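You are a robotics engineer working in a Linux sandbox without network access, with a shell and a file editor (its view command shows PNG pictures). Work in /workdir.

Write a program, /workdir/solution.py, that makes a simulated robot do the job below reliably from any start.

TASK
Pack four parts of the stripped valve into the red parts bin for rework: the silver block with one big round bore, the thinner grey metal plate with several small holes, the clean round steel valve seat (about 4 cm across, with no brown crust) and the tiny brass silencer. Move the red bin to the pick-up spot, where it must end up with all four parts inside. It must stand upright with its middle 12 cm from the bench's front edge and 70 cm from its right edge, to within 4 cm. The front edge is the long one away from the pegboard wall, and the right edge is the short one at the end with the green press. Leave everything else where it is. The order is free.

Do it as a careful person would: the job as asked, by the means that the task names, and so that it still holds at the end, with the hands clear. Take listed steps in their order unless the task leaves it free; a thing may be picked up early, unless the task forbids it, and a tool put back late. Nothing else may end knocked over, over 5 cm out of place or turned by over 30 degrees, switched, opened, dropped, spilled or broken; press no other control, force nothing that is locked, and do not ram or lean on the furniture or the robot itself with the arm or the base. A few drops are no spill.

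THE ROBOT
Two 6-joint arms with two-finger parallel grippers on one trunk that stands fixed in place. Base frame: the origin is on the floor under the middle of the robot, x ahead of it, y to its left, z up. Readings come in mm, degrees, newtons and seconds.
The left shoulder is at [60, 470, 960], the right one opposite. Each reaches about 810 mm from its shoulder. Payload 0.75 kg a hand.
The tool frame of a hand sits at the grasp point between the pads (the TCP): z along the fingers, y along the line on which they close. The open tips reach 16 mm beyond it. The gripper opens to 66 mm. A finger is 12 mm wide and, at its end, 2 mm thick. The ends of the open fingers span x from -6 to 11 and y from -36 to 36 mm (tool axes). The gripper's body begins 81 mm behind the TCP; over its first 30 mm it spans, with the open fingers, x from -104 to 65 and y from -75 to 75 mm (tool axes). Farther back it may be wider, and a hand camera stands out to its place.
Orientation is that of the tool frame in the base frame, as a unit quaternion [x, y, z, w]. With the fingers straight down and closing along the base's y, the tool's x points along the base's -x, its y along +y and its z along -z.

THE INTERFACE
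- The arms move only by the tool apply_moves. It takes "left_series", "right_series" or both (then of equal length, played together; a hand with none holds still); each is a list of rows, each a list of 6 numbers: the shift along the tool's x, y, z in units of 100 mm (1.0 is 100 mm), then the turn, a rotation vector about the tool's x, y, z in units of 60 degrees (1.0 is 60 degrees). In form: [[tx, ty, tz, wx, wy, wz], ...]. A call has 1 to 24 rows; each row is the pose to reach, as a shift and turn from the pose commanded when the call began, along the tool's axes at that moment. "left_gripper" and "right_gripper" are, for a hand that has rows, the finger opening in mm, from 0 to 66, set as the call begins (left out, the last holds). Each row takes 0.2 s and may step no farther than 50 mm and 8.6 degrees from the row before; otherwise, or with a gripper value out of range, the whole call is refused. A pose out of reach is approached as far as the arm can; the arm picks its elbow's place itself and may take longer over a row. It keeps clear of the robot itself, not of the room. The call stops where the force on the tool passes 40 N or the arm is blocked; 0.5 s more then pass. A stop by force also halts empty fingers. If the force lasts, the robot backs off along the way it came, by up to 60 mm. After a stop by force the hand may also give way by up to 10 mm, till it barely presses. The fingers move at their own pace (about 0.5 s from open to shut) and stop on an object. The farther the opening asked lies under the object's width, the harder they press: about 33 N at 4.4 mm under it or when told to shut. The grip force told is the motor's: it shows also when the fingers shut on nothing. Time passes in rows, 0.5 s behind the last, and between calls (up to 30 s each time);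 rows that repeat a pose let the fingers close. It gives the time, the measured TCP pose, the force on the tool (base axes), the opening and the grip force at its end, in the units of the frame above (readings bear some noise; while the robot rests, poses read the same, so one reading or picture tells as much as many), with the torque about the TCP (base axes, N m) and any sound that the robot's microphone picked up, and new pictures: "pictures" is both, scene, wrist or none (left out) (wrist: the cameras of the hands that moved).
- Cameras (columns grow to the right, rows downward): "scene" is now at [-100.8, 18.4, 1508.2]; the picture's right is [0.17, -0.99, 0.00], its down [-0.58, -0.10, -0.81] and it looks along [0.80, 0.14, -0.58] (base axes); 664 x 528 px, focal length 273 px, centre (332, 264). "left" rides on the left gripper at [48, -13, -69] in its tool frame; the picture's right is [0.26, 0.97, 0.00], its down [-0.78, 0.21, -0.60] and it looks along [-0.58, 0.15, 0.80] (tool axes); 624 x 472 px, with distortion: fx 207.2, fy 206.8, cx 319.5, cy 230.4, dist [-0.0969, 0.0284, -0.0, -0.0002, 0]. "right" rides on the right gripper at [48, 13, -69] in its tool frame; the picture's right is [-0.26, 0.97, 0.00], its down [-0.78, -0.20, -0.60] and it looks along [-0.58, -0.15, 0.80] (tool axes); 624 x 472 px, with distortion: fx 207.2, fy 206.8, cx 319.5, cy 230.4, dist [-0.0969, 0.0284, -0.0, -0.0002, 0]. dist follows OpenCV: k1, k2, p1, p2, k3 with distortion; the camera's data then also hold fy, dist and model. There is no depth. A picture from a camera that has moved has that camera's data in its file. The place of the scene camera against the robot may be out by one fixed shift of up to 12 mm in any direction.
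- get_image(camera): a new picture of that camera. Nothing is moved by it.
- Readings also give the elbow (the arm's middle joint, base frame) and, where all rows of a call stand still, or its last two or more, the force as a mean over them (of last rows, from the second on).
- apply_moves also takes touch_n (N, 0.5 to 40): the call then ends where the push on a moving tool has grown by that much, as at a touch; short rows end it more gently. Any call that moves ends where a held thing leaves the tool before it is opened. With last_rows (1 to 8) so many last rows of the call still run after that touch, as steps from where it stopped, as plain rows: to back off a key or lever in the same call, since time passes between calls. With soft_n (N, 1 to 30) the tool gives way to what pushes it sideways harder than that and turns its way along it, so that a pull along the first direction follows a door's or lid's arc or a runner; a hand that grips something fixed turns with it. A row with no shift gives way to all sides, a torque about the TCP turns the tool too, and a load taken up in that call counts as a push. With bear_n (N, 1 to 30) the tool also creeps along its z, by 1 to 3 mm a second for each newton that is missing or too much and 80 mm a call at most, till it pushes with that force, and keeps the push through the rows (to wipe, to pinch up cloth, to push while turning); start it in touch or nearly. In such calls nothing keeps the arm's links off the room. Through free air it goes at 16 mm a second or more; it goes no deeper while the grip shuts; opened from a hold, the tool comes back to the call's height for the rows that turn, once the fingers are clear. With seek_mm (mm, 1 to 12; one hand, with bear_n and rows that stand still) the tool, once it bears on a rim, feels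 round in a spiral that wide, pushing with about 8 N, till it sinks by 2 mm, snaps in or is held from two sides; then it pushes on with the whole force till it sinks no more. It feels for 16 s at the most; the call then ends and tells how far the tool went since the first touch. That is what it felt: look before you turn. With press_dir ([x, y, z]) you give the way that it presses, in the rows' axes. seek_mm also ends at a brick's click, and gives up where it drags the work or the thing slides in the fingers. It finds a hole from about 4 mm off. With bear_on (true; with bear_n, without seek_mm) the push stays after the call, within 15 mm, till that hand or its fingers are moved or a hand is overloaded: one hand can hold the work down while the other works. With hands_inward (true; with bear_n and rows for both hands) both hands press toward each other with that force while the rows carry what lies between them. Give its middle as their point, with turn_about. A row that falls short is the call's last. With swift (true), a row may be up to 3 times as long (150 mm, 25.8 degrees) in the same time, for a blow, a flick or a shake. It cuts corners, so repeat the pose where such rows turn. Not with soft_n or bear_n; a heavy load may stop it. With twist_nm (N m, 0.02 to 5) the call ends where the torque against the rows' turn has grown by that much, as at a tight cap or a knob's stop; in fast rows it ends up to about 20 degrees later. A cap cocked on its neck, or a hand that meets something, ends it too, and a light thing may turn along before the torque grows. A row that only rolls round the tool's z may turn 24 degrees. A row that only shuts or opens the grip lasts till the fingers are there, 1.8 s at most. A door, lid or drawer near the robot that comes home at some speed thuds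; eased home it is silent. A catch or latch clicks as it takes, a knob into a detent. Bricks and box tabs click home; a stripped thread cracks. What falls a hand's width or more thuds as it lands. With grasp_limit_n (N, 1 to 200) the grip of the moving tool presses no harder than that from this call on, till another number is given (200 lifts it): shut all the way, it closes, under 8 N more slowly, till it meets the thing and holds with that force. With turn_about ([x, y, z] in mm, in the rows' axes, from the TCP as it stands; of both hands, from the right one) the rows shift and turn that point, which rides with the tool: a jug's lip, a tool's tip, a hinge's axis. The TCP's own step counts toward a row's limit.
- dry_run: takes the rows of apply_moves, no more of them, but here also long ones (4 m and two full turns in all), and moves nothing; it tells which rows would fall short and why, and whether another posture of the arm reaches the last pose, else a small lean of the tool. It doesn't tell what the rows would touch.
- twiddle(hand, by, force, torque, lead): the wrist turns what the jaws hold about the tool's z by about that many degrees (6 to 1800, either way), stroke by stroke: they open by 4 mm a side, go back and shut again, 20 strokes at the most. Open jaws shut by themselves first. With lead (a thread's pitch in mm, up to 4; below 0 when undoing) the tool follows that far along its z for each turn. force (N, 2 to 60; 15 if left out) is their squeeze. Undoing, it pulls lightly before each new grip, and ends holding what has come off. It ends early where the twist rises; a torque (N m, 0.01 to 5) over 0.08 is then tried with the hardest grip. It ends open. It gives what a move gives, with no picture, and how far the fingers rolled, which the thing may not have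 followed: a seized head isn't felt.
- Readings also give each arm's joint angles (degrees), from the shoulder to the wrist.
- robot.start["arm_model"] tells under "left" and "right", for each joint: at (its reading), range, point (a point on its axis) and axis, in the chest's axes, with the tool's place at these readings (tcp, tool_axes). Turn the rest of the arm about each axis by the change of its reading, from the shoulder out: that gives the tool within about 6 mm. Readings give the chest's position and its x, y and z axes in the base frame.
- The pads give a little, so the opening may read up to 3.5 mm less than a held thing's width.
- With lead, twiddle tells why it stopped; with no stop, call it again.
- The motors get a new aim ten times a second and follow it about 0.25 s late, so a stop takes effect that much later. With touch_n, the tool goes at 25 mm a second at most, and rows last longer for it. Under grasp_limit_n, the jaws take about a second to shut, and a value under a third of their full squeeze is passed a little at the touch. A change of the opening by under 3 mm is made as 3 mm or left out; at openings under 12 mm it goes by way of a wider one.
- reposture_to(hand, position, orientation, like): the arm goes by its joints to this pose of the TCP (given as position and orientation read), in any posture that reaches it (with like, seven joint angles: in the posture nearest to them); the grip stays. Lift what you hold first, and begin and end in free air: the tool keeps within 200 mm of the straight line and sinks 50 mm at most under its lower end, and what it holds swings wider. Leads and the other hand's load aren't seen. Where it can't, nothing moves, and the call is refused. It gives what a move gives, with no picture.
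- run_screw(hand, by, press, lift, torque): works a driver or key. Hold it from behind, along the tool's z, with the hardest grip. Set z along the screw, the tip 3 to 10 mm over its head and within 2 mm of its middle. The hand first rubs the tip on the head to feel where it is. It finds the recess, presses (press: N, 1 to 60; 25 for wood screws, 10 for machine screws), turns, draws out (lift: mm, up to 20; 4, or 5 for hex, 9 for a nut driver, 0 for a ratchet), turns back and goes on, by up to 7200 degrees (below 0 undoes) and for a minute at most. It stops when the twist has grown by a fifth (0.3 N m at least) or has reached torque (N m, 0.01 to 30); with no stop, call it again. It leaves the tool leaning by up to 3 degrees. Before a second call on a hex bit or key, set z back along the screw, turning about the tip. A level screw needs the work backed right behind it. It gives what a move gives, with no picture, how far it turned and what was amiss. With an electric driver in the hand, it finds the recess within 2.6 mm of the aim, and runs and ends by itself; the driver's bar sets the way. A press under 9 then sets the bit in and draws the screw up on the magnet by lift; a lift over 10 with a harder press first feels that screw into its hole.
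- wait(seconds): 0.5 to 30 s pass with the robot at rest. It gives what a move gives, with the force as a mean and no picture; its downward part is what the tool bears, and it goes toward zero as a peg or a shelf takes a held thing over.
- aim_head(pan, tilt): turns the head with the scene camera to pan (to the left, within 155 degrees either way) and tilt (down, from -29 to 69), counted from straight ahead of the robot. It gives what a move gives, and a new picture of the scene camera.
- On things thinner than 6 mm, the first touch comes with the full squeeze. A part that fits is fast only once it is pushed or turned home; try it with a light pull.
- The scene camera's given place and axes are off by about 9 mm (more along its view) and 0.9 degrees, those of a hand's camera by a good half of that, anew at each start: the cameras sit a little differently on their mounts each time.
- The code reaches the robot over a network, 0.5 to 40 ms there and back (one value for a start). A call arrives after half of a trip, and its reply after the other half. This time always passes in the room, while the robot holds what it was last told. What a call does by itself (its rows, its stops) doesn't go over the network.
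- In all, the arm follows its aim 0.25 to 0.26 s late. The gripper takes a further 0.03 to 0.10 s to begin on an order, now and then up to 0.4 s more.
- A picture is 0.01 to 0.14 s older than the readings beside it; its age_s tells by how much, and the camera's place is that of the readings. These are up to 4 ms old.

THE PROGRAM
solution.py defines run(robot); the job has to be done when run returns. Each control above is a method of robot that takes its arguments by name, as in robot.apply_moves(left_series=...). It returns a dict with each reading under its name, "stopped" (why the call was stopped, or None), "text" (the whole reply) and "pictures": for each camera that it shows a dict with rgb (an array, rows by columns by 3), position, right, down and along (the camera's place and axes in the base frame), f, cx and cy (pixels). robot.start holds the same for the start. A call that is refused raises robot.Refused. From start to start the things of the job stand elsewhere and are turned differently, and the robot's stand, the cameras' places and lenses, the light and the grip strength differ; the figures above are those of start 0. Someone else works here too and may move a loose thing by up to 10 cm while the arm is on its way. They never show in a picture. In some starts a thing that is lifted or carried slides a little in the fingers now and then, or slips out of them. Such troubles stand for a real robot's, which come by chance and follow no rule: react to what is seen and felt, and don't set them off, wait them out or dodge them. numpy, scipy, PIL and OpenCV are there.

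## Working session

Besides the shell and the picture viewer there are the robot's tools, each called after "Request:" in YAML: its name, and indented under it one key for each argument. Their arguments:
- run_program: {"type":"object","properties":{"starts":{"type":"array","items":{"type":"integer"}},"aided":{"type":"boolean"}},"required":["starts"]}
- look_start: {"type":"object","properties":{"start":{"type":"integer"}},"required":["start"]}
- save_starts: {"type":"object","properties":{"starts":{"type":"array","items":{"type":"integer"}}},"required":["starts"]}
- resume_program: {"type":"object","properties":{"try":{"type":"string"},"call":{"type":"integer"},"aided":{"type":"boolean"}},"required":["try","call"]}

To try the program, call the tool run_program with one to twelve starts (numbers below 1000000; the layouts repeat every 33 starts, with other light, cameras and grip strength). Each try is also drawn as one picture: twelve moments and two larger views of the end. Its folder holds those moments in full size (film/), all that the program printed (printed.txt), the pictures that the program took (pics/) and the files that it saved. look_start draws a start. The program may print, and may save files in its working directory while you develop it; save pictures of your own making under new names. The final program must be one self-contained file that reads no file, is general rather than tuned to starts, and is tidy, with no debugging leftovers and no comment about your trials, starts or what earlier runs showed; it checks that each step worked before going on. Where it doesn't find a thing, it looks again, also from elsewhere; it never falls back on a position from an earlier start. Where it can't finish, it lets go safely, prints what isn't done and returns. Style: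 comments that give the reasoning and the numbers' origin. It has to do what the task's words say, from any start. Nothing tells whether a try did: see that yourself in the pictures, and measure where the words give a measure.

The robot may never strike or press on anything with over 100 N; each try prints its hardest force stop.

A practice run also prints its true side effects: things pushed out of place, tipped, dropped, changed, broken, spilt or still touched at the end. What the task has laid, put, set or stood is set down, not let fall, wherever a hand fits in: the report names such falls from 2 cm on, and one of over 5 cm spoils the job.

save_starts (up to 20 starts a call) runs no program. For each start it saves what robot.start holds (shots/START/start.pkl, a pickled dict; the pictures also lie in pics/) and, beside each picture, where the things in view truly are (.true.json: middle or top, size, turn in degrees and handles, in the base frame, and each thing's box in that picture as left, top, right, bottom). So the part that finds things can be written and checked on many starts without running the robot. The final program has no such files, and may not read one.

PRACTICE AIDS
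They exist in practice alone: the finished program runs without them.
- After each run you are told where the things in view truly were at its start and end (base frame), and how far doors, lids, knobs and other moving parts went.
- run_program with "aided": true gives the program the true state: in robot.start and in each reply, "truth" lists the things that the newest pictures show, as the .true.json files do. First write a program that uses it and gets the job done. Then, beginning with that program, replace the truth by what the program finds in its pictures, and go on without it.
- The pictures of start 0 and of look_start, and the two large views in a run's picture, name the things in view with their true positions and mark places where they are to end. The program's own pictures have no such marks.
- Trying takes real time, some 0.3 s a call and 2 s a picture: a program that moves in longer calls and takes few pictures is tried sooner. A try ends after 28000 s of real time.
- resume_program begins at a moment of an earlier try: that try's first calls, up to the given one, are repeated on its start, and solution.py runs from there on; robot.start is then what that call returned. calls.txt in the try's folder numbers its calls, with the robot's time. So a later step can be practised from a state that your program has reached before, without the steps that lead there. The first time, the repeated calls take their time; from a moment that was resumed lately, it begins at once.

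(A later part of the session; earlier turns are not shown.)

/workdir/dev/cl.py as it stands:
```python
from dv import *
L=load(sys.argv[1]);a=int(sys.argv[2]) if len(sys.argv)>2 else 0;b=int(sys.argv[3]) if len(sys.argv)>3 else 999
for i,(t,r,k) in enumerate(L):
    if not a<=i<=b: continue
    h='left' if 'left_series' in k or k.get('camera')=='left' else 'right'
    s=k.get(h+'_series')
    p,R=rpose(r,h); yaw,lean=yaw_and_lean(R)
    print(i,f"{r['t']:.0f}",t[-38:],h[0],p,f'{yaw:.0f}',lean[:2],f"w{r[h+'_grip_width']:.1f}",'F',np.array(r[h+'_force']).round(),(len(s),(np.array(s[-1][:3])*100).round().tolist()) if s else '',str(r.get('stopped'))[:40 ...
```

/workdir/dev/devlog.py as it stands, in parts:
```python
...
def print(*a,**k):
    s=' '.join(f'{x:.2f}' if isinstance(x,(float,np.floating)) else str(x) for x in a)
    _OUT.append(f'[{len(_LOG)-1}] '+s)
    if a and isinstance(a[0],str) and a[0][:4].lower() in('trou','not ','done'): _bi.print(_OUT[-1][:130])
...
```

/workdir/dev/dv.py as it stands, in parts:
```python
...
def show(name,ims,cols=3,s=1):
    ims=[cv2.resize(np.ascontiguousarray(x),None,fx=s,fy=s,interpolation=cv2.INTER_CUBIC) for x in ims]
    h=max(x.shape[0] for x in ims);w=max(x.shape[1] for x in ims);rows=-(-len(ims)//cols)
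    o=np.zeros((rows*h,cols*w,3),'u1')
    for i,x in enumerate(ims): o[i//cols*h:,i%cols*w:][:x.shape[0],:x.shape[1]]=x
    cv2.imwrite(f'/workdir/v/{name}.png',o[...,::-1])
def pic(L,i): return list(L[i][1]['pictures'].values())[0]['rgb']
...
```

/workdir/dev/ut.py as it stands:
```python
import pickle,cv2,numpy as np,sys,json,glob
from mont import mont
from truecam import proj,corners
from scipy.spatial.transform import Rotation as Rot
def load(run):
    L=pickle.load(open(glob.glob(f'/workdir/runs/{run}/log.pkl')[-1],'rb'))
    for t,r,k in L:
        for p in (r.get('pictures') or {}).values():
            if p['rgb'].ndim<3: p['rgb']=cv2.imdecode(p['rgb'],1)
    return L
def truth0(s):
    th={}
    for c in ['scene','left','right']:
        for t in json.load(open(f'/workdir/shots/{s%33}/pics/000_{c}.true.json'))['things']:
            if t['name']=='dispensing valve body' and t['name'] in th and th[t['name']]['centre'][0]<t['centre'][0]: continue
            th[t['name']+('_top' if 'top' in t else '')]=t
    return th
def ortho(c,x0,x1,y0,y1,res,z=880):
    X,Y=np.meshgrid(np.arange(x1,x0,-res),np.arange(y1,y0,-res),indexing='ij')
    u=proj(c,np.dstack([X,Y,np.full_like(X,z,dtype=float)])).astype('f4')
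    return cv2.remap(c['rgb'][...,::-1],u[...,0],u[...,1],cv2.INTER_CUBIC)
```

Request:
run_program:
  starts: [9,17,18,19,20,21,22,23,24]
  aided: true

```text
start 9: the program ran to its end; ended at 546 s after 451 calls; force stops 0; side effects: none; picture: runs/018_start9/film.png
truly, at the start (base frame, mm): valve seat middle [491.0, 166.0, 899.0], turned 16.0 degrees; rework bin top [379.0, 0.0, 884.0], turned -82.0 degrees; cylinder block middle [341.0, 114.0, 894.0], turned -97.0 degrees; manifold plate middle [401.0, 227.0, 888.0], turned -145.0 degrees; rework bin middle [379.0, 0.0, 920.0], turned -82.0 degrees; workbench top top [580.0, 100.0, 880.0], turned -90.0 degrees; dust cap middle [555.0, -205.0, 948.0], turned -86.0 degrees; dispensing valve body middle [554.0, -205.0, 916.0], turned -86.0 degrees; gland nut middle [603.0, 214.0, 891.0], turned to 0.0 degrees (shut 0.0, open 360.0); coil connector middle [609.0, 237.0, 891.0], turned -88.0 degrees; grease brush middle [600.0, 335.0, 883.0], turned 2.0 degrees; solenoid valve middle [665.0, 233.0, 891.0], turned -88.0 degrees; dust cap middle [650.0, -210.0, 948.0], turned -97.0 degrees
truly, at the end (base frame, mm): valve seat middle [407.0, -246.0, 903.0], turned -69.0 degrees; rework bin top [357.0, -246.0, 884.0], turned -85.0 degrees; cylinder block middle [362.0, -230.0, 898.0], turned -174.0 degrees; manifold plate middle [316.0, -251.0, 892.0], turned -172.0 degrees; rework bin middle [357.0, -246.0, 920.0], turned -85.0 degrees; workbench top top [580.0, 100.0, 880.0], turned -90.0 degrees; test record slip middle [325.0, -766.0, 881.0], its own corners [[275.0, -732.0, 880.0], [275.0, -800.0, 880.0], [375.0, -800.0, 880.0], [375.0, -732.0, 880.0]], 100% lying open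; test record slip middle [329.0, -838.0, 881.0], its own corners [[279.0, -804.0, 880.0], [279.0, -872.0, 880.0], [379.0, -872.0, 880.0], [379.0, -804.0, 880.0]], 100% lying open; blue rag middle [379.0, -593.0, 881.0], its own corners [[241.0, -476.0, 881.0], [257.0, -714.0, 881.0], [500.0, -702.0, 881.0], [485.0, -464.0, 882.0]], 100% lying open; test record slip middle [325.0, -910.0, 881.0], its own corners [[275.0, -876.0, 880.0], [275.0, -944.0, 881.0], [375.0, -944.0, 880.0], [375.0, -876.0, 880.0]], 100% lying open; ink pad middle [435.0, -795.0, 886.0], turned -88.0 degrees; rubber stamp middle [440.0, -895.0, 918.0], turned -90.0 degrees; parts scale tare button middle [529.0, 705.0, 899.0], slid to -0.0 (shut 0.0, open 2.0); stem guide block middle [545.0, -730.0, 895.0], turned -82.0 degrees; solenoid coil middle [540.0, 575.0, 895.0], turned -80.0 degrees; stem guide block middle [540.0, -815.0, 895.0], turned -96.0 degrees
truly, parts that move: gland nut turns from 0 (shut) to 360 (open) degrees: 0 at the start, 0 to 0 on the way, 0 at the end; vice jaw slides from 0 (shut) to 80 (open) mm: 0 at the start, 0 to 0 on the way, 0 at the end; parts scale tare button slides from 0 (shut) to 2 (open) mm: -0 at the start, -0 to -0 on the way, -0 at the end; coil tester switch turns from -25 (shut) to 25 (open) degrees: -25 at the start, -25 to -25 on the way, -25 at the end; vice screw bar turns from 0 (shut) to 200 (open) degrees: 0 at the start, 0 to 0 on the way, 0 at the end; clamp pad slides from 0 (shut) to 3 (open) mm: -0 at the start, -0 to -0 on the way, -0 at the end; clamp bar turns from -3 (shut) to 90 (open) degrees: 82 at the start, 82 to 82 on the way, 82 at the end; tester power switch turns from -25 (shut) to 25 (open) degrees: -25 at the start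, -25 to -25 on the way, -25 at the end
[451] Done: the bin is at the pick-up spot with all four parts.

start 17: the program ran to its end; ended at 675 s after 541 calls; force stops 1, the hardest at 40 N; side effects: none; picture: runs/018_start17/film.png
truly, at the start (base frame, mm): valve seat middle [499.0, 112.0, 899.0], turned 53.0 degrees; rework bin top [367.0, -7.0, 884.0], turned -171.0 degrees; cylinder block middle [420.0, 149.0, 894.0], turned -168.0 degrees; manifold plate middle [351.0, 281.0, 888.0], turned 135.0 degrees; rework bin middle [367.0, -7.0, 920.0], turned -171.0 degrees; workbench top top [580.0, 100.0, 880.0], turned -90.0 degrees; vice jaw middle [260.0, 960.0, 950.0], slid to 0.0 (shut 0.0, open 80.0); dust cap middle [555.0, -205.0, 948.0], turned -86.0 degrees; vice screw bar middle [185.0, 960.0, 926.0], turned to 0.0 degrees (shut 0.0, open 200.0); parts scale tare button middle [529.0, 705.0, 899.0], slid to -0.0 (shut 0.0, open 2.0); dispensing valve body middle [554.0, -205.0, 916.0], turned -86.0 degrees; solenoid coil middle [540.0, 575.0, 895.0], turned -80.0 degrees; solenoid coil middle [595.0, 580.0, 895.0], turned -98.0 degrees; dust cap middle [650.0, -210.0, 948.0], turned -97.0 degrees
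truly, at the end (base frame, mm): valve seat middle [499.0, 112.0, 899.0], turned 53.0 degrees; rework bin top [363.0, -255.0, 884.0], turned -169.0 degrees; cylinder block middle [383.0, -259.0, 898.0], turned 103.0 degrees; manifold plate middle [355.0, -218.0, 892.0], turned -74.0 degrees; rework bin middle [363.0, -255.0, 920.0], turned -169.0 degrees; workbench top top [580.0, 100.0, 880.0], turned -90.0 degrees; test record slip middle [325.0, -766.0, 881.0], its own corners [[275.0, -732.0, 880.0], [275.0, -800.0, 880.0], [375.0, -800.0, 880.0], [375.0, -732.0, 880.0]], 100% lying open; test record slip middle [329.0, -838.0, 881.0], its own corners [[279.0, -804.0, 880.0], [279.0, -872.0, 880.0], [379.0, -872.0, 880.0], [379.0, -804.0, 880.0]], 100% lying open; blue rag middle [379.0, -593.0, 881.0], its own corners [[241.0, -476.0, 881.0], [257.0, -714.0, 881.0], [500.0, -702.0, 881.0], [485.0, -464.0, 882.0]], 100% lying open; vice jaw middle [260.0, 960.0, 950.0], slid to 0.0 (shut 0.0, open 80.0); test record slip middle [325.0, -910.0, 881.0], its own corners [[275.0, -876.0, 880.0], [275.0, -944.0, 881.0], [375.0, -944.0, 880.0], [375.0, -876.0, 880.0]], 100% lying open; ink pad middle [435.0, -795.0, 886.0], turned -88.0 degrees; rubber stamp middle [440.0, -895.0, 918.0], turned -90.0 degrees; parts scale tare button middle [529.0, 705.0, 899.0], slid to -0.0 (shut 0.0, open 2.0); stem guide block middle [545.0, -730.0, 895.0], turned -82.0 degrees; stem guide block middle [540.0, -815.0, 895.0], turned -96.0 degrees
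truly, parts that move: vice jaw slides from 0 (shut) to 80 (open) mm: 0 at the start, 0 to 0 on the way, 0 at the end; vice screw bar turns from 0 (shut) to 200 (open) degrees: 0 at the start, 0 to 0 on the way, 0 at the end; parts scale tare button slides from 0 (shut) to 2 (open) mm: -0 at the start, -0 to -0 on the way, -0 at the end; bronze bush slides from 0 (shut) to 10 (open) mm: 0 at the start, 0 to 0 on the way, 0 at the end; coil tester switch turns from -25 (shut) to 25 (open) degrees: -25 at the start, -25 to -25 on the way, -25 at the end; gland nut turns from 0 (shut) to 360 (open) degrees: 0 at the start, 0 to 0 on the way, 0 at the end; measure button slides from 0 (shut) to 3 (open) mm: -0 at the start, -0 to -0 on the way, -0 at the end; gauge lifting lever turns from 0 (shut) to 48 (open) degrees: -0 at the start, -0 to -0 on the way, -0 at the end
[106] Trouble: the silencer is no longer under the hand
[132] Trouble: the silencer is no longer under the hand
[196] Trouble: the silencer is no longer under the hand
[384] Trouble: the seat is not where it was
[390] Trouble: the seat is not where it was
[448] Trouble: the silencer is no longer under the hand
[475] Trouble: stopped in row 3 (right hand): the force on the tool passed its limit at 40 N (the readings are from after the stop
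[541] Not done: the seat is not in the bin.

start 18: the program ran to its end; ended at 598 s after 470 calls; force stops 0; side effects: none; picture: runs/018_start18/film.png
truly, at the start (base frame, mm): valve seat middle [553.0, 220.0, 899.0], turned -6.0 degrees; rework bin top [433.0, -1.0, 884.0], turned -105.0 degrees; cylinder block middle [474.0, 163.0, 894.0], turned 176.0 degrees; manifold plate middle [505.0, 346.0, 888.0], turned -131.0 degrees; rework bin middle [433.0, -1.0, 920.0], turned -105.0 degrees; workbench top top [630.0, 100.0, 880.0], turned -90.0 degrees; dust cap middle [605.0, -205.0, 948.0], turned -86.0 degrees; dispensing valve body middle [604.0, -205.0, 916.0], turned -86.0 degrees; gland nut middle [653.0, 214.0, 891.0], turned to 0.0 degrees (shut 0.0, open 360.0); coil connector middle [659.0, 237.0, 891.0], turned -88.0 degrees
truly, at the end (base frame, mm): valve seat middle [455.0, -254.0, 903.0], turned -104.0 degrees; rework bin top [409.0, -239.0, 884.0], turned -103.0 degrees; cylinder block middle [419.0, -223.0, 898.0], turned -13.0 degrees; manifold plate middle [369.0, -230.0, 892.0], turned -13.0 degrees; rework bin middle [409.0, -239.0, 920.0], turned -103.0 degrees; workbench top top [630.0, 100.0, 880.0], turned -90.0 degrees; test record slip middle [375.0, -766.0, 881.0], its own corners [[325.0, -732.0, 880.0], [325.0, -800.0, 880.0], [425.0, -800.0, 880.0], [425.0, -732.0, 880.0]], 100% lying open; test record slip middle [379.0, -838.0, 881.0], its own corners [[329.0, -804.0, 880.0], [329.0, -872.0, 880.0], [429.0, -872.0, 880.0], [429.0, -804.0, 880.0]], 100% lying open; blue rag middle [429.0, -593.0, 881.0], its own corners [[291.0, -476.0, 881.0], [307.0, -714.0, 881.0], [550.0, -702.0,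 881.0], [535.0, -464.0, 882.0]], 100% lying open; test record slip middle [375.0, -910.0, 881.0], its own corners [[325.0, -876.0, 880.0], [325.0, -944.0, 881.0], [425.0, -944.0, 880.0], [425.0, -876.0, 880.0]], 100% lying open; ink pad middle [485.0, -795.0, 886.0], turned -88.0 degrees; rubber stamp middle [490.0, -895.0, 918.0], turned -90.0 degrees
truly, parts that move: gland nut turns from 0 (shut) to 360 (open) degrees: 0 at the start, 0 to 0 on the way, 0 at the end; vice jaw slides from 0 (shut) to 80 (open) mm: 0 at the start, 0 to 0 on the way, 0 at the end; vice screw bar turns from 0 (shut) to 200 (open) degrees: 0 at the start, 0 to 0 on the way, 0 at the end; parts scale tare button slides from 0 (shut) to 2 (open) mm: -0 at the start, -0 to -0 on the way, -0 at the end; coil tester switch turns from -25 (shut) to 25 (open) degrees: -25 at the start, -25 to -25 on the way, -25 at the end; measure button slides from 0 (shut) to 3 (open) mm: -0 at the start, -0 to -0 on the way, -0 at the end; gauge lifting lever turns from 0 (shut) to 48 (open) degrees: -0 at the start, -0 to -0 on the way, -0 at the end; clamp pad slides from 0 (shut) to 3 (open) mm: -0 at the start, -0 to -0 on the way, -0 at the end
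[216] Trouble: the plate is no longer under the hand
[470] Done: the bin is at the pick-up spot with all four parts.

start 19: the program ran to its end; ended at 579 s after 487 calls; force stops 0; side effects: none; picture: runs/018_start19/film.png
truly, at the start (base frame, mm): valve seat middle [495.0, -5.0, 899.0], turned -162.0 degrees; rework bin top [354.0, -30.0, 884.0], turned 87.0 degrees; brass silencer middle [466.0, -318.0, 886.0], turned -81.0 degrees; cylinder block middle [446.0, 133.0, 894.0], turned 74.0 degrees; manifold plate middle [423.0, 249.0, 888.0], turned 94.0 degrees; rework bin middle [354.0, -30.0, 920.0], turned 87.0 degrees; workbench top top [580.0, 50.0, 880.0], turned -90.0 degrees; dust cap middle [555.0, -255.0, 948.0], turned -86.0 degrees; dispensing valve body middle [554.0, -255.0, 916.0], turned -86.0 degrees; dust cap middle [650.0, -260.0, 948.0], turned -97.0 degrees; gland nut middle [603.0, 164.0, 891.0], turned to 0.0 degrees (shut 0.0, open 360.0); dispensing valve body middle [649.0, -260.0, 916.0], turned -97.0 degrees; coil connector middle [609.0, 187.0, 891.0], turned -88.0 degrees
truly, at the end (base frame, mm): valve seat middle [335.0, -284.0, 903.0], turned 113.0 degrees; rework bin top [378.0, -292.0, 884.0], turned 84.0 degrees; cylinder block middle [371.0, -310.0, 898.0], turned -7.0 degrees; manifold plate middle [420.0, -297.0, 892.0], turned -3.0 degrees; rework bin middle [378.0, -292.0, 920.0], turned 84.0 degrees; workbench top top [580.0, 50.0, 880.0], turned -90.0 degrees; blue rag middle [379.0, -643.0, 881.0], its own corners [[241.0, -526.0, 881.0], [257.0, -764.0, 881.0], [500.0, -752.0, 881.0], [485.0, -514.0, 882.0]], 100% lying open; test record slip middle [325.0, -816.0, 881.0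], its own corners [[275.0, -782.0, 880.0], [275.0, -850.0, 880.0], [375.0, -850.0, 880.0], [375.0, -782.0, 880.0]], 100% lying open; test record slip middle [329.0, -888.0, 881.0], its own corners [[279.0, -854.0, 880.0], [279.0, -922.0, 880.0], [379.0, -922.0, 880.0], [379.0, -854.0, 880.0]], 100% lying open; ink pad middle [435.0, -845.0, 886.0], turned -88.0 degrees; test record slip middle [325.0, -960.0, 881.0], its own corners [[275.0, -926.0, 880.0], [275.0, -994.0, 881.0], [375.0, -994.0, 880.0], [375.0, -926.0, 880.0]], 100% lying open; parts scale tare button middle [529.0, 655.0, 899.0], slid to -0.0 (shut 0.0, open 2.0); bronze bush middle [545.0, -780.0, 912.0], slid to 0.0 (shut 0.0, open 10.0); rubber stamp middle [440.0, -945.0, 918.0], turned -90.0 degrees; stem guide block middle [545.0, -780.0, 895.0], turned -82.0 degrees; cross screwdriver middle [555.0, -620.0, 895.0], turned 86.0 degrees
truly, parts that move: gland nut turns from 0 (shut) to 360 (open) degrees: 0 at the start, 0 to 0 on the way, 0 at the end; vice jaw slides from 0 (shut) to 80 (open) mm: 0 at the start, 0 to 0 on the way, 0 at the end; bronze bush slides from 0 (shut) to 10 (open) mm: 0 at the start, 0 to 0 on the way, 0 at the end; parts scale tare button slides from 0 (shut) to 2 (open) mm: -0 at the start, -0 to -0 on the way, -0 at the end; coil tester switch turns from -25 (shut) to 25 (open) degrees: -25 at the start, -25 to -25 on the way, -25 at the end; measure button slides from 0 (shut) to 3 (open) mm: -0 at the start, -0 to -0 on the way, -0 at the end; gauge lifting lever turns from 0 (shut) to 48 (open) degrees: -0 at the start, -0 to -0 on the way, -0 at the end; gauge plunger slides from 0 (shut) to 30 (open) mm: -0 at the start, -0 to -0 on the way, -0 at the end
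[45] Trouble: the bin is no longer under the hand
[487] Done: the bin is at the pick-up spot with all four parts.

start 20: the program ran to its end; ended at 576 s after 471 calls; force stops 0; side effects: none; picture: runs/018_start20/film.png
truly, at the start (base frame, mm): valve seat middle [453.0, 154.0, 899.0], turned -162.0 degrees; rework bin top [377.0, -177.0, 884.0], turned -58.0 degrees; cylinder block middle [389.0, 81.0, 894.0], turned 33.0 degrees; manifold plate middle [445.0, 226.0, 888.0], turned 10.0 degrees; rework bin middle [377.0, -177.0, 920.0], turned -58.0 degrees; workbench top top [580.0, 50.0, 880.0], turned -90.0 degrees; dust cap middle [555.0, -255.0, 948.0], turned -86.0 degrees; dispensing valve body middle [554.0, -255.0, 916.0], turned -86.0 degrees; coil tester switch middle [528.0, 425.0, 892.0], turned to -25.0 degrees (shut -25.0, open 25.0); solenoid coil middle [540.0, 525.0, 895.0], turned -80.0 degrees; parts scale tare button middle [529.0, 655.0, 899.0], slid to -0.0 (shut 0.0, open 2.0); coil tester middle [585.0, 394.0, 902.0], turned -90.0 degrees; solenoid coil middle [595.0, 530.0, 895.0], turned -98.0 degrees; dust cap middle [650.0, -260.0, 948.0], turned -97.0 degrees; dispensing valve body middle [649.0, -260.0, 916.0], turned -97.0 degrees; solenoid coil middle [650.0, 520.0, 895.0], turned -86.0 degrees
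truly, at the end (base frame, mm): valve seat middle [401.0, -268.0, 903.0], turned 154.0 degrees; rework bin top [362.0, -291.0, 884.0], turned -57.0 degrees; cylinder block middle [357.0, -271.0, 898.0], turned -146.0 degrees; manifold plate middle [329.0, -314.0, 892.0], turned -145.0 degrees; rework bin middle [362.0, -291.0, 920.0], turned -57.0 degrees; workbench top top [580.0, 50.0, 880.0], turned -90.0 degrees; blue rag middle [379.0, -643.0, 881.0], its own corners [[241.0, -526.0, 881.0], [257.0, -764.0, 881.0], [500.0, -752.0, 881.0], [485.0, -515.0, 882.0]], 100% lying open; test record slip middle [325.0, -816.0, 881.0], its own corners [[275.0, -782.0, 880.0], [275.0, -850.0, 880.0], [375.0, -850.0, 880.0], [375.0, -782.0, 880.0]], 100% lying open; test record slip middle [329.0, -888.0, 881.0], its own corners [[279.0, -854.0, 880.0], [279.0, -922.0, 880.0], [379.0, -922.0, 880.0], [379.0, -854.0, 880.0]], 100% lying open; ink pad middle [435.0, -845.0, 886.0], turned -88.0 degrees; test record slip middle [325.0, -960.0, 881.0], its own corners [[275.0, -926.0, 880.0], [275.0, -994.0, 881.0], [375.0, -994.0, 880.0], [375.0, -926.0, 880.0]], 100% lying open; rubber stamp middle [440.0, -945.0, 918.0], turned -90.0 degrees; stem guide block middle [545.0, -780.0, 895.0], turned -82.0 degrees; cross screwdriver middle [555.0, -620.0, 895.0], turned 86.0 degrees
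truly, parts that move: coil tester switch turns from -25 (shut) to 25 (open) degrees: -25 at the start, -25 to -25 on the way, -25 at the end; parts scale tare button slides from 0 (shut) to 2 (open) mm: -0 at the start, -0 to -0 on the way, -0 at the end; vice jaw slides from 0 (shut) to 80 (open) mm: 0 at the start, 0 to 0 on the way, 0 at the end; vice screw bar turns from 0 (shut) to 200 (open) degrees: 0 at the start, 0 to 0 on the way, 0 at the end; gland nut turns from 0 (shut) to 360 (open) degrees: 0 at the start, 0 to 0 on the way, 0 at the end; measure button slides from 0 (shut) to 3 (open) mm: -0 at the start, -0 to -0 on the way, -0 at the end; clamp pad slides from 0 (shut) to 3 (open) mm: -0 at the start, -0 to -0 on the way, -0 at the end; clamp bar turns from -3 (shut) to 90 (open) degrees: 82 at the start, 82 to 82 on the way, 82 at the end
[175] Trouble: the plate is no longer under the hand
[471] Done: the bin is at the pick-up spot with all four parts.

start 21: the program ran to its end; ended at 564 s after 463 calls; force stops 0; side effects: none; picture: runs/018_start21/film.png
truly, at the start (base frame, mm): valve seat middle [396.0, 163.0, 899.0], turned 96.0 degrees; rework bin top [378.0, -37.0, 884.0], turned -4.0 degrees; brass silencer middle [399.0, -238.0, 886.0], turned 4.0 degrees; cylinder block middle [319.0, 189.0, 894.0], turned -90.0 degrees; manifold plate middle [458.0, 147.0, 888.0], turned 172.0 degrees; rework bin middle [378.0, -37.0, 920.0], turned -4.0 degrees; workbench top top [530.0, 100.0, 880.0], turned -90.0 degrees; dust cap middle [505.0, -205.0, 948.0], turned -86.0 degrees; dispensing valve body middle [504.0, -205.0, 916.0], turned -86.0 degrees; gland nut middle [553.0, 214.0, 891.0], turned to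 0.0 degrees (shut 0.0, open 360.0); dust cap middle [600.0, -210.0, 948.0], turned -97.0 degrees; coil connector middle [560.0, 237.0, 891.0], turned -88.0 degrees; dispensing valve body middle [599.0, -210.0, 916.0], turned -97.0 degrees; piston middle [631.0, 121.0, 894.0], turned 96.0 degrees; solenoid valve middle [615.0, 233.0, 891.0], turned -88.0 degrees; hex key middle [495.0, -370.0, 881.0], turned -85.0 degrees
truly, at the end (base frame, mm): valve seat middle [327.0, -211.0, 903.0], turned 117.0 degrees; rework bin top [320.0, -251.0, 884.0], turned -3.0 degrees; cylinder block middle [303.0, -247.0, 898.0], turned 87.0 degrees; manifold plate middle [319.0, -296.0, 892.0], turned 92.0 degrees; rework bin middle [320.0, -251.0, 920.0], turned -3.0 degrees; workbench top top [530.0, 100.0, 880.0], turned -90.0 degrees; test record slip middle [275.0, -766.0, 881.0], its own corners [[225.0, -732.0, 880.0], [225.0, -800.0, 880.0], [325.0, -800.0, 880.0], [325.0, -732.0, 880.0]], 100% lying open; blue rag middle [329.0, -593.0, 881.0], its own corners [[191.0, -476.0, 881.0], [207.0, -714.0, 881.0], [450.0, -702.0, 881.0], [435.0, -464.0, 882.0]], 100% lying open; test record slip middle [279.0, -838.0, 881.0], its own corners [[229.0, -804.0, 880.0], [229.0, -872.0, 880.0], [329.0, -872.0, 880.0], [329.0, -804.0, 880.0]], 100% lying open; ink pad middle [385.0, -795.0, 886.0], turned -88.0 degrees; test record slip middle [275.0, -910.0, 881.0], its own corners [[225.0, -876.0, 880.0], [225.0, -944.0, 881.0], [325.0, -944.0, 880.0], [325.0, -876.0, 880.0]], 100% lying open; rubber stamp middle [390.0, -895.0, 918.0], turned -90.0 degrees; stem guide block middle [495.0, -730.0, 895.0], turned -82.0 degrees; bronze bush middle [490.0, -815.0, 912.0], slid to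 0.0 (shut 0.0, open 10.0); solenoid coil middle [490.0, 575.0, 895.0], turned -80.0 degrees; stem guide block middle [490.0, -815.0, 895.0], turned -96.0 degrees
truly, parts that move: gland nut turns from 0 (shut) to 360 (open) degrees: 0 at the start, 0 to 0 on the way, 0 at the end; vice jaw slides from 0 (shut) to 80 (open) mm: 0 at the start, 0 to 0 on the way, 0 at the end; coil tester switch turns from -25 (shut) to 25 (open) degrees: -25 at the start, -25 to -25 on the way, -25 at the end; bronze bush slides from 0 (shut) to 10 (open) mm: 0 at the start, 0 to 0 on the way, 0 at the end; vice screw bar turns from 0 (shut) to 200 (open) degrees: 0 at the start, 0 to 0 on the way, 0 at the end; parts scale tare button slides from 0 (shut) to 2 (open) mm: -0 at the start, -0 to -0 on the way, -0 at the end; measure button slides from 0 (shut) to 3 (open) mm: -0 at the start, -0 to -0 on the way, -0 at the end; clamp pad slides from 0 (shut) to 3 (open) mm: -0 at the start, -0 to -0 on the way, -0 at the end
[183] Trouble: stopped in row 5 (left hand): the held thing left the tool; the commanded pose is now the measured one
[463] Done: the bin is at the pick-up spot with all four parts.

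start 22: the program ran to its end; ended at 564 s after 446 calls; force stops 0; side effects: none; picture: runs/018_start22/film.png
truly, at the start (base frame, mm): valve seat middle [493.0, 76.0, 899.0], turned 106.0 degrees; rework bin top [409.0, -106.0, 884.0], turned -82.0 degrees; cylinder block middle [300.0, 122.0, 894.0], turned 26.0 degrees; manifold plate middle [427.0, 211.0, 888.0], turned 57.0 degrees; rework bin middle [409.0, -106.0, 920.0], turned -82.0 degrees; workbench top top [580.0, 50.0, 880.0], turned -90.0 degrees; dust cap middle [555.0, -255.0, 948.0], turned -86.0 degrees; dispensing valve body middle [554.0, -255.0, 916.0], turned -86.0 degrees; dust cap middle [650.0, -260.0, 948.0], turned -97.0 degrees; gland nut middle [603.0, 164.0, 891.0], turned to 0.0 degrees (shut 0.0, open 360.0); hex key middle [545.0, -420.0, 881.0], turned -85.0 degrees; coil connector middle [609.0, 187.0, 891.0], turned -88.0 degrees; dispensing valve body middle [649.0, -260.0, 916.0], turned -97.0 degrees
truly, at the end (base frame, mm): valve seat middle [410.0, -286.0, 903.0], turned 38.0 degrees; rework bin top [363.0, -289.0, 884.0], turned -81.0 degrees; cylinder block middle [364.0, -271.0, 898.0], turned 9.0 degrees; manifold plate middle [320.0, -298.0, 892.0], turned 10.0 degrees; rework bin middle [363.0, -289.0, 920.0], turned -81.0 degrees; workbench top top [580.0, 50.0, 880.0], turned -90.0 degrees; blue rag middle [379.0, -643.0, 881.0], its own corners [[241.0, -526.0, 881.0], [257.0, -764.0, 881.0], [500.0, -752.0, 881.0], [485.0, -515.0, 882.0]], 100% lying open; test record slip middle [325.0, -816.0, 881.0], its own corners [[275.0, -782.0, 880.0], [275.0, -850.0, 880.0], [375.0, -850.0, 880.0], [375.0, -782.0, 880.0]], 100%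 lying open; test record slip middle [329.0, -888.0, 881.0], its own corners [[279.0, -854.0, 880.0], [279.0, -922.0, 880.0], [379.0, -922.0, 880.0], [379.0, -854.0, 880.0]], 100% lying open; ink pad middle [435.0, -845.0, 886.0], turned -88.0 degrees; test record slip middle [325.0, -960.0, 881.0], its own corners [[275.0, -926.0, 880.0], [275.0, -994.0, 881.0], [375.0, -994.0, 880.0], [375.0, -926.0, 880.0]], 100% lying open; parts scale tare button middle [529.0, 655.0, 899.0], slid to -0.0 (shut 0.0, open 2.0); rubber stamp middle [440.0, -945.0, 918.0], turned -90.0 degrees; stem guide block middle [545.0, -780.0, 895.0], turned -82.0 degrees; cross screwdriver middle [555.0, -620.0, 895.0], turned 86.0 degrees
truly, parts that move: gland nut turns from 0 (shut) to 360 (open) degrees: 0 at the start, 0 to 0 on the way, 0 at the end; vice jaw slides from 0 (shut) to 80 (open) mm: 0 at the start, 0 to 0 on the way, 0 at the end; vice screw bar turns from 0 (shut) to 200 (open) degrees: 0 at the start, 0 to 0 on the way, 0 at the end; bronze bush slides from 0 (shut) to 10 (open) mm: 0 at the start, 0 to 0 on the way, 0 at the end; parts scale tare button slides from 0 (shut) to 2 (open) mm: -0 at the start, -0 to -0 on the way, -0 at the end; coil tester switch turns from -25 (shut) to 25 (open) degrees: -25 at the start, -25 to -25 on the way, -25 at the end; measure button slides from 0 (shut) to 3 (open) mm: -0 at the start, -0 to -0 on the way, -0 at the end; gauge lifting lever turns from 0 (shut) to 48 (open) degrees: -0 at the start, -0 to -0 on the way, -0 at the end
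[446] Done: the bin is at the pick-up spot with all four parts.

start 23: the program ran to its end; ended at 517 s after 442 calls; force stops 0; side effects: none; picture: runs/018_start23/film.png
truly, at the start (base frame, mm): valve seat middle [425.0, -12.0, 899.0], turned 85.0 degrees; rework bin top [307.0, -186.0, 884.0], turned -5.0 degrees; cylinder block middle [393.0, 178.0, 894.0], turned -145.0 degrees; manifold plate middle [303.0, 193.0, 888.0], turned -45.0 degrees; rework bin middle [307.0, -186.0, 920.0], turned -5.0 degrees; workbench top top [580.0, 0.0, 880.0], turned -90.0 degrees; dust cap middle [555.0, -305.0, 948.0], turned -86.0 degrees; solenoid coil middle [540.0, 475.0, 895.0], turned -80.0 degrees; coil tester switch middle [528.0, 375.0, 892.0], turned to -25.0 degrees (shut -25.0, open 25.0); parts scale tare button middle [529.0, 605.0, 899.0], slid to -0.0 (shut 0.0, open 2.0); dispensing valve body middle [554.0, -305.0, 916.0], turned -86.0 degrees; solenoid coil middle [595.0, 480.0, 895.0], turned -98.0 degrees; coil tester middle [585.0, 344.0, 902.0], turned -90.0 degrees; dust cap middle [650.0, -310.0, 948.0], turned -97.0 degrees; solenoid coil middle [650.0, 470.0, 895.0], turned -86.0 degrees; vice jaw middle [260.0, 860.0, 950.0], slid to 0.0 (shut 0.0, open 80.0)
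truly, at the end (base frame, mm): valve seat middle [375.0, -300.0, 906.0], turned 88.0 degrees; cylinder block middle [352.0, -337.0, 898.0], turned 87.0 degrees; manifold plate middle [371.0, -385.0, 892.0], turned 93.0 degrees; rework bin middle [370.0, -348.0, 920.0], turned -2.0 degrees; workbench top top [580.0, 0.0, 880.0], turned -90.0 degrees; blue rag middle [379.0, -693.0, 881.0], its own corners [[241.0, -576.0, 881.0], [257.0, -814.0, 881.0], [500.0, -802.0, 881.0], [484.0, -565.0, 882.0]], 100% lying open; test record slip middle [325.0, -866.0, 881.0], its own corners [[275.0, -832.0, 880.0], [275.0, -900.0, 880.0], [375.0, -900.0, 880.0], [375.0, -832.0, 880.0]], 100% lying open; test record slip middle [329.0, -938.0, 881.0], its own corners [[279.0, -904.0, 880.0], [279.0, -972.0, 880.0], [379.0, -972.0, 880.0], [379.0, -904.0, 880.0]], 100% lying open; ink pad middle [435.0, -895.0, 886.0], turned -88.0 degrees; parts scale tare button middle [529.0, 605.0, 899.0], slid to -0.0 (shut 0.0, open 2.0); cross screwdriver middle [555.0, -670.0, 895.0], turned 86.0 degrees; test record slip middle [325.0, -1010.0, 881.0], its own corners [[275.0, -976.0, 880.0], [275.0, -1044.0, 881.0], [375.0, -1044.0, 880.0], [375.0, -976.0, 880.0]], 100% lying open
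truly, parts that move: coil tester switch turns from -25 (shut) to 25 (open) degrees: -25 at the start, -25 to -25 on the way, -25 at the end; parts scale tare button slides from 0 (shut) to 2 (open) mm: -0 at the start, -0 to -0 on the way, -0 at the end; vice jaw slides from 0 (shut) to 80 (open) mm: 0 at the start, 0 to 0 on the way, 0 at the end; vice screw bar turns from 0 (shut) to 200 (open) degrees: 0 at the start, 0 to 0 on the way, 0 at the end; gland nut turns from 0 (shut) to 360 (open) degrees: 0 at the start, 0 to 0 on the way, 0 at the end; bronze bush slides from 0 (shut) to 10 (open) mm: 0 at the start, 0 to 0 on the way, 0 at the end; measure button slides from 0 (shut) to 3 (open) mm: -0 at the start, -0 to -0 on the way, -0 at the end; clamp pad slides from 0 (shut) to 3 (open) mm: -0 at the start, -0 to -0 on the way, -0 at the end
[442] Done: the bin is at the pick-up spot with all four parts.

start 24: the program ran to its end; ended at 511 s after 406 calls; force stops 0; side effects: none; picture: runs/018_start24/film.png
truly, at the start (base frame, mm): valve seat middle [423.0, 186.0, 899.0], turned -41.0 degrees; rework bin top [339.0, -122.0, 884.0], turned -100.0 degrees; cylinder block middle [463.0, 46.0, 894.0], turned -94.0 degrees; manifold plate middle [407.0, 283.0, 888.0], turned 41.0 degrees; rework bin middle [339.0, -122.0, 920.0], turned -100.0 degrees; workbench top top [580.0, 50.0, 880.0], turned -90.0 degrees; dust cap middle [555.0, -255.0, 948.0], turned -86.0 degrees; dispensing valve body middle [554.0, -255.0, 916.0], turned -86.0 degrees; gland nut middle [603.0, 164.0, 891.0], turned to 0.0 degrees (shut 0.0, open 360.0); coil connector middle [609.0, 187.0, 891.0], turned -88.0 degrees
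truly, at the end (base frame, mm): valve seat middle [408.0, -306.0, 903.0], turned -131.0 degrees; rework bin top [364.0, -293.0, 884.0], turned -101.0 degrees; cylinder block middle [374.0, -277.0, 898.0], turned 169.0 degrees; manifold plate middle [321.0, -286.0, 892.0], turned -11.0 degrees; rework bin middle [364.0, -293.0, 920.0], turned -101.0 degrees; workbench top top [580.0, 50.0, 880.0], turned -90.0 degrees; blue rag middle [379.0, -643.0, 881.0], its own corners [[241.0, -526.0, 881.0], [257.0, -764.0, 881.0], [500.0, -752.0, 881.0], [485.0, -514.0, 882.0]], 100% lying open; test record slip middle [325.0, -816.0, 881.0], its own corners [[275.0, -782.0, 880.0], [275.0, -850.0, 880.0], [375.0, -850.0, 880.0], [375.0, -782.0, 880.0]], 100% lying open; test record slip middle [329.0, -888.0, 881.0], its own corners [[279.0, -854.0, 880.0], [279.0, -922.0, 880.0], [379.0, -922.0, 880.0], [379.0, -854.0, 880.0]], 100% lying open; ink pad middle [435.0, -845.0, 886.0], turned -88.0 degrees; test record slip middle [325.0, -960.0, 881.0], its own corners [[275.0, -926.0, 880.0], [275.0, -994.0, 881.0], [375.0, -994.0, 880.0], [375.0, -926.0, 880.0]], 100% lying open; rubber stamp middle [440.0, -945.0, 918.0], turned -90.0 degrees; cross screwdriver middle [555.0, -620.0, 895.0], turned 86.0 degrees; stem guide block middle [545.0, -780.0, 895.0], turned -82.0 degrees; solenoid coil middle [540.0, 525.0, 895.0], turned -80.0 degrees
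truly, parts that move: gland nut turns from 0 (shut) to 360 (open) degrees: 0 at the start, 0 to 0 on the way, 0 at the end; vice jaw slides from 0 (shut) to 80 (open) mm: 0 at the start, 0 to 0 on the way, 0 at the end; vice screw bar turns from 0 (shut) to 200 (open) degrees: 0 at the start, 0 to 0 on the way, 0 at the end; parts scale tare button slides from 0 (shut) to 2 (open) mm: -0 at the start, -0 to -0 on the way, -0 at the end; bronze bush slides from 0 (shut) to 10 (open) mm: 0 at the start, 0 to 0 on the way, 0 at the end; coil tester switch turns from -25 (shut) to 25 (open) degrees: -25 at the start, -25 to -25 on the way, -25 at the end; measure button slides from 0 (shut) to 3 (open) mm: -0 at the start, -0 to -0 on the way, -0 at the end; clamp pad slides from 0 (shut) to 3 (open) mm: -0 at the start, -0 to -0 on the way, -0 at the end
[406] Done: the bin is at the pick-up spot with all four parts.
```

```bash
cd /workdir/dev; cut -c1-150 ../runs/018_start17/out.txt; python - <<'E'
from dv import *
L=load('018_start17')
ii=[i for i,x in enumerate(L) if 'camera' in x[2] and (85<i<200 or 378<i<395 or 440<i<480)]
print([(i,L[i][0][-22:]) for i in ii])
E
```

```text
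[62] bin check [-0.8 -3.  -0.6 -0.4] 0.06
[76] bin carry 0.00 2.50
[79] bin carry 0.00 2.50
[83] bin carry 0.01 2.50
[99] fetch silencer (9, 9, 11) [457.7 -69.2 880.    0. ] 0.46
[104] sight silencer [ 6.4 -3.6  0.   0. ] 0.51
[106] sight silencer None None
[106] Trouble: the silencer is no longer under the hand
[112] fetch silencer (9, 9, 11) [ 488.1 -117.6  880.     0. ] 0.44
[117] sight silencer [ 5.6 -3.4  0.   0. ] 0.52
[121] sight silencer [ 2.4 -0.5  0.   0. ] 0.53
[132] sight silencer None None
[132] Trouble: the silencer is no longer under the hand
[141] bin check [-0.5 -6.  -1.1 -1.4] 0.07
[155] bin carry 0.01 2.60
[158] bin carry 0.02 2.50
[161] bin carry 0.01 2.50
[177] fetch silencer (9, 9, 11) [ 488.7 -117.8  880.     0. ] 0.46
[181] sight silencer [ 4.3 -3.1  0.   0. ] 0.49
[184] sight silencer [ 3.6 -0.7  0.   0. ] 0.53
[196] sight silencer None None
[196] Trouble: the silencer is no longer under the hand
[201] fetch plate (38, 61, 17) [348.4 275.  876.  139.2] 0.99
[206] sight plate [ 1.8  5.1 -1.6 -0.2] 0.95
[208] sight plate [  0.9   1.2   1.2 360. ] 0.95
[217] sight plate [   0.7    0.6    0.8 -359.4] 0.96
[217] off [-0.3  0.1 -0.8]
[218] width 38.00
[238] fetch plate (38, 61, 17) [317.  -28.6 877.3  20.6] 0.98
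[243] sight plate [ 4.3 -2.5  1.8 -0.6] 0.98
[246] sight plate [ 2.5 -0.6  0.7 -1. ] 0.98
[254] sight plate [  2.9  -1.5   0.7 360.8] 0.88
[254] off [ 1.2 -2.5 -2.9]
[255] width 38.00
[261] slid [-0.1  1.7 -2.7] -3.26 0.67
[261] pack [  0. -40.   4. 270.] [-4.5  1.5 -0.8 -0.6] 0.02 [-1.7 -3.1  0. ]
[281] short 2.69 [1.1 0.  2.7]
[287] packed {'plate': array([ -1.1, -35.1,   4. , 453.7])}
[292] fetch block (38, 60, 29) [417.  146.7 882.  195.6] 0.88
[296] sight block [   2.     1.8   -0.  -179.8] 0.75
[298] sight block [  0.9   0.   -2.  360.4] 0.80
[308] sight block [   0.9    0.7    0.4 -360. ] 0.79
[308] off [ 1.3 -0.4 -1.5]
[309] width 37.80
[326] fetch block (38, 60, 29) [309.6 -28.6 878.7  19.6] 0.93
[331] sight block [  3.7  -2.2   0.9 179.6] 0.94
[334] sight block [   2.7   -0.2    0.  -180.6] 0.96
[344] sight block [ 2.6 -1.  -0.2 -0.4] 0.88
[344] off [ 1.2 -1.3 -0.9]
[345] width 38.20
[352] slid [1.3 0.7 4.5] -0.45 0.72
[352] pack [-18.   8.   4. 270.] [ 0.5  0.7 -0.8 -0.6] 0.02 [-3.4 -2.7  0. ]
[373] short -1.60 [ 1.5  0.9 -1.6]
[379] packed {'plate': array([ -0.4, -37. ,   4. , 454.6]), 'block': array([-18.9,   8.3,   4. ,  91. ])}
[384] Trouble: the seat is not where it was
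[390] Trouble: the seat is not where it was
[428] fetch silencer (9, 9, 11) [ 488.1 -117.8  880.     0. ] 0.45
[433] sight silencer [ 5.2 -3.   0.   0. ] 0.51
[436] sight silencer [ 2.7 -1.1  0.   0. ] 0.53
[448] sight silencer None None
[448] Trouble: the silencer is no longer under the hand
[452] fetch silencer (9, 9, 11) [ 488.4 -117.8  880.     0. ] 0.44
[457] sight silencer [ 7.  -3.9  0.   0. ] 0.44
[460] sight silencer [1.1 0.5 0.  0. ] 0.46
[471] sight silencer [ 0.8 -2.2  0.   0. ] 0.59
[471] off [-0.7 -2.3 -0. ]
[472] width 9.50
[475] Trouble: stopped in row 3 (right hand): the force on the tool passed its limit at 40 N (the readings are from after the stop); the commanded pos
[490] fetch silencer (9, 9, 11) [349.8 -90.4 880.    0. ] 0.46
[494] sight silencer [ 5.2 -3.2  0.   0. ] 0.50
[496] sight silencer [ 3.  -0.4  0.   0. ] 0.51
[506] sight silencer [ 1.9 -1.5  0.   0. ] 0.48
[506] off [-0.6 -2.4  0. ]
[507] width 8.40
[512] pack [30.  4.  4. 90.] [ 1.8 -2.6  0.2 -1. ] 0.04 [-1.6 -3.2  0. ]
[533] short -0.67 [ 1.2 -1.1 -0.7]
[539] packed {'plate': array([  0.1, -36.4,   4. , 454.3]), 'block': array([-17.7,   9. ,   4. ,  90.9]), 'silencer': array([  27.2,    4.5,    4. , -
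[541] bin at [110.6 701.3]
[541] Not done: the seat is not in the bin.
[541] bench [ 243.2 -947.4  880.     0. ] (array([ -2.1,  -1.8, -11.1]), array([ 0. , -0.6,  0.6])) cams [ 1.3  2.5 -4.2] 0.84 [-2.1  1.5 -8.9] 0.83
[(97, 'spect_bin/view_of/look'), (99, 'fetch/view_of/look'), (104, 'fetch/take/sight/look'), (106, 'fetch/take/sight/look'), (110, 'fetch/view_of/look'), (112, 'fetch/view_of/look'), (117, 'fetch/take/sight/look'), (121, 'fetch/take/sight/look'), (132, 'fetch/take/sight/look'), (136, 'spect_bin/view_of/look'), (141, 'move_bin/look'), (153, 'move_bin/look'), (155, 'move_bin/look'), (156, 'move_bin/look'), (158, 'move_bin/look'), (159, 'move_bin/look'), (161, 'move_bin/look'), (162, 'move_bin/look'), (175, 'spect_bin/view_of/look'), (177, 'fetch/view_of/look'), (181, 'fetch/take/sight/look'), (184, 'fetch/take/sight/look'), (196, 'fetch/take/sight/look'), (379, 'spect_bin/view_of/look'), (384, 'fetch/view_of/look'), (386, 'search/view_of/look'), (388, 'search/view_of/look'), (390, 'fetch/view_of/look'), (392, 'search/view_of/look'), (394, 'search/view_of/look'), (448, 'fetch/take/sight/look'), (452, 'fetch/view_of/look'), (457, 'fetch/take/sight/look'), (460, 'fetch/take/sight/look'), (471, 'fetch/take/sight/look')]
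```

```bash
cd /workdir/dev; python cl.py 018_start17 119 133; python cl.py 018_start17 470 486;  python - <<'E'
from dv import *
L=load('018_start17')
show('a',[pic(L,i) for i in (121,132,471,384,388,390)],3)
E
```

```text
119 170 fetch/take/move r [ 493.6 -119.5  922.6] 45 [-0.1  0.3] w23.6 F [27. 22.  3.] (2, [-0.0, -3.0, 22.0]) 
120 171 fetch/take/move r [ 495.1 -120.8  931.1] 45 [-0.2  0.2] w23.6 F [ -8.  -5. -10.] (2, [-2.0, -2.0, -11.0]) 
121 171 fetch/take/sight/look r [ 495.1 -120.8  931.1] 45 [-0.2  0.2] w23.6 F [ -8.  -5. -10.]  
122 172 fetch/take/move r [ 498.1 -120.2  931.7] 45 [ 0.3 -0.4] w23.6 F [-24. -19.  -5.] (2, [-3.0, -1.0, 19.0]) 
123 173 fetch/take/move r [ 497.1 -119.4  932.2] 45 [ 0.2 -0.3] w23.6 F [-25. -20.  -7.] (2, [2.0, 4.0, 3.0]) 
124 174 fetch/take/move r [ 498.1 -120.5  929.5] 45 [ 0. -0.] w23.6 F [-16. -12.  -2.] (2, [1.0, -5.0, 3.0]) 
125 175 fetch/take/creep r [ 498.6 -120.5  926.7] 45 [ 0. -0.] w23.6 F [8. 7. 8.] (2, [1.0, 2.0, 3.0]) 
126 176 fetch/take/creep r [ 497.9 -121.3  915.5] 45 [-0.3  0.1] w23.6 F [19. 14.  5.] (2, [-0.0, 2.0, -0.0]) 
127 177 fetch/take/creep r [ 497.1 -121.2  905.7] 45 [-0.1  0.3] w23.6 F [26. 21.  2.] (2, [-0.0, -2.0, -0.0]) 
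128 178 fetch/take/creep r [ 498.1 -120.6  904. ] 45 [ 0.1 -0.1] w23.6 F [24. 18.  4.] (2, [-0.0, 3.0, 5.0]) 
129 179 fetch/take/creep r [ 497.  -121.2  897.6] 45 [-0.   0.1] w23.6 F [-23. -19.  -3.] (4, [2.0, 0.0, 23.0]) 
130 180 fetch/take/creep r [ 497.4 -120.9  897.4] 45 [ 0. -0.] w23.6 F [14. 11. 16.] (2, [0.0, 0.0, 5.0]) 
131 181 fetch/take/creep r [ 497.4 -120.9  897.4] 45 [ 0. -0.] w23.6 F [9. 8. 9.] (1, [-0.0, -0.0, -5.0]) 
132 181 fetch/take/sight/look r [ 497.4 -120.9  897.4] 45 [ 0. -0.] w23.6 F [9. 8. 9.]  
133 183 recover/rise/move r [ 472.3 -138.9 1024.5] 45 [-0.6  0.5] w23.6 F [-16. -14. -12.] (9, [28.0, 3.0, -138.0]) 
470 588 fetch/take/creep r [ 498.1 -120.9  897.7] 14 [0.2 0. ] w24.0 F [-20. -15.  -4.] (1, [-0.0, 0.0, -8.0]) 
471 588 fetch/take/sight/look r [ 498.1 -120.9  897.7] 14 [0.2 0. ] w24.0 F [-20. -15.  -4.]  
472 589 fetch/take/grip r [ 498.  -121.6  897.6] 14 [0.1 0.1] w9.5 F [-15. -10.   0.] (3, [0.0, 0.0, 0.0]) 
473 591 fetch/take/carry/move r [ 500.3 -120.5  924.8] 14 [ 0.5 -0.2] w9.5 F [-1. -0. -4.] (5, [-2.0, 1.0, -43.0]) 
474 594 fetch/pack/carry_over/carry/move r [ 492.7 -127.2  976.1] 14 [-0.5  0.6] w9.5 F [-9. -8. -7.] (4, [9.0, -4.0, -48.0]) 
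475 595 fetch/pack/carry_over/carry/move r [ 491.4 -127.   997.3] 14 [ 0.9 -0.7] w9.5 F [19. 16.  9.] (3, [2.0, -0.0, -31.0]) stopped in row 3 (right hand): the force
476 596 recover/grip r [ 491.4 -127.   997.1] 14 [ 0.9 -0.7] w9.5 F [17. 14.  9.] (3, [0.0, 0.0, 0.0]) 
477 599 hand_over/carry_over/carry/move r [359.  -95.9 995. ] 51 [ 0.7 -0.1] w8.4 F [17. 20.  6.] (7, [123.0, 63.0, -6.0]) 
478 600 hand_over/carry/move r [358.4 -96.3 935.6] 51 [ 1.3 -0.3] w8.4 F [3. 4. 7.] (5, [3.0, -4.0, 79.0]) 
479 601 hand_over/carry/move r [357.4 -98.1 912.5] 51 [ 1.3 -0.3] w8.4 F [2. 4. 7.] (2, [1.0, -1.0, 25.0]) 
480 602 hand_over/creep r [357.7 -97.8 905.5] 51 [1.2 0.4] w8.4 F [-3. -4.  4.] (2, [-1.0, -0.0, 4.0]) 
481 603 hand_over/creep r [359.7 -96.3 900.7] 51 [ 1.1 -0.4] w8.4 F [2. 2. 6.] (2, [0.0, 2.0, 6.0]) 
482 604 hand_over/creep r [360.3 -95.2 897.4] 51 [1.4 0. ] w8.4 F [-3. -2.  7.] (2, [-1.0, -2.0, 5.0]) 
483 605 hand_over/creep r [360.6 -95.1 897.1] 51 [ 1.5 -0.5] w8.4 F [10. 11. 18.] (2, [2.0, 2.0, 5.0]) 
484 606 hand_over/creep r [360.5 -95.1 897.2] 52 [ 1.6 -0.5] w8.4 F [ 7.  9. 12.] (1, [0.0, 0.0, -5.0]) 
485 607 hand_over/let_go/grip r [364.4 -98.5 897.8] 51 [ 1.2 -0.9] w24.8 F [5. 3. 8.] (3, [0.0, 0.0, 0.0]) 
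486 609 hand_over/let_go/move r [360.5 -98.3 935.1] 52 [0.4 0.2] w25.4 F [-2. -1. -9.] (6, [-3.0, -1.0, -65.0]) 
```

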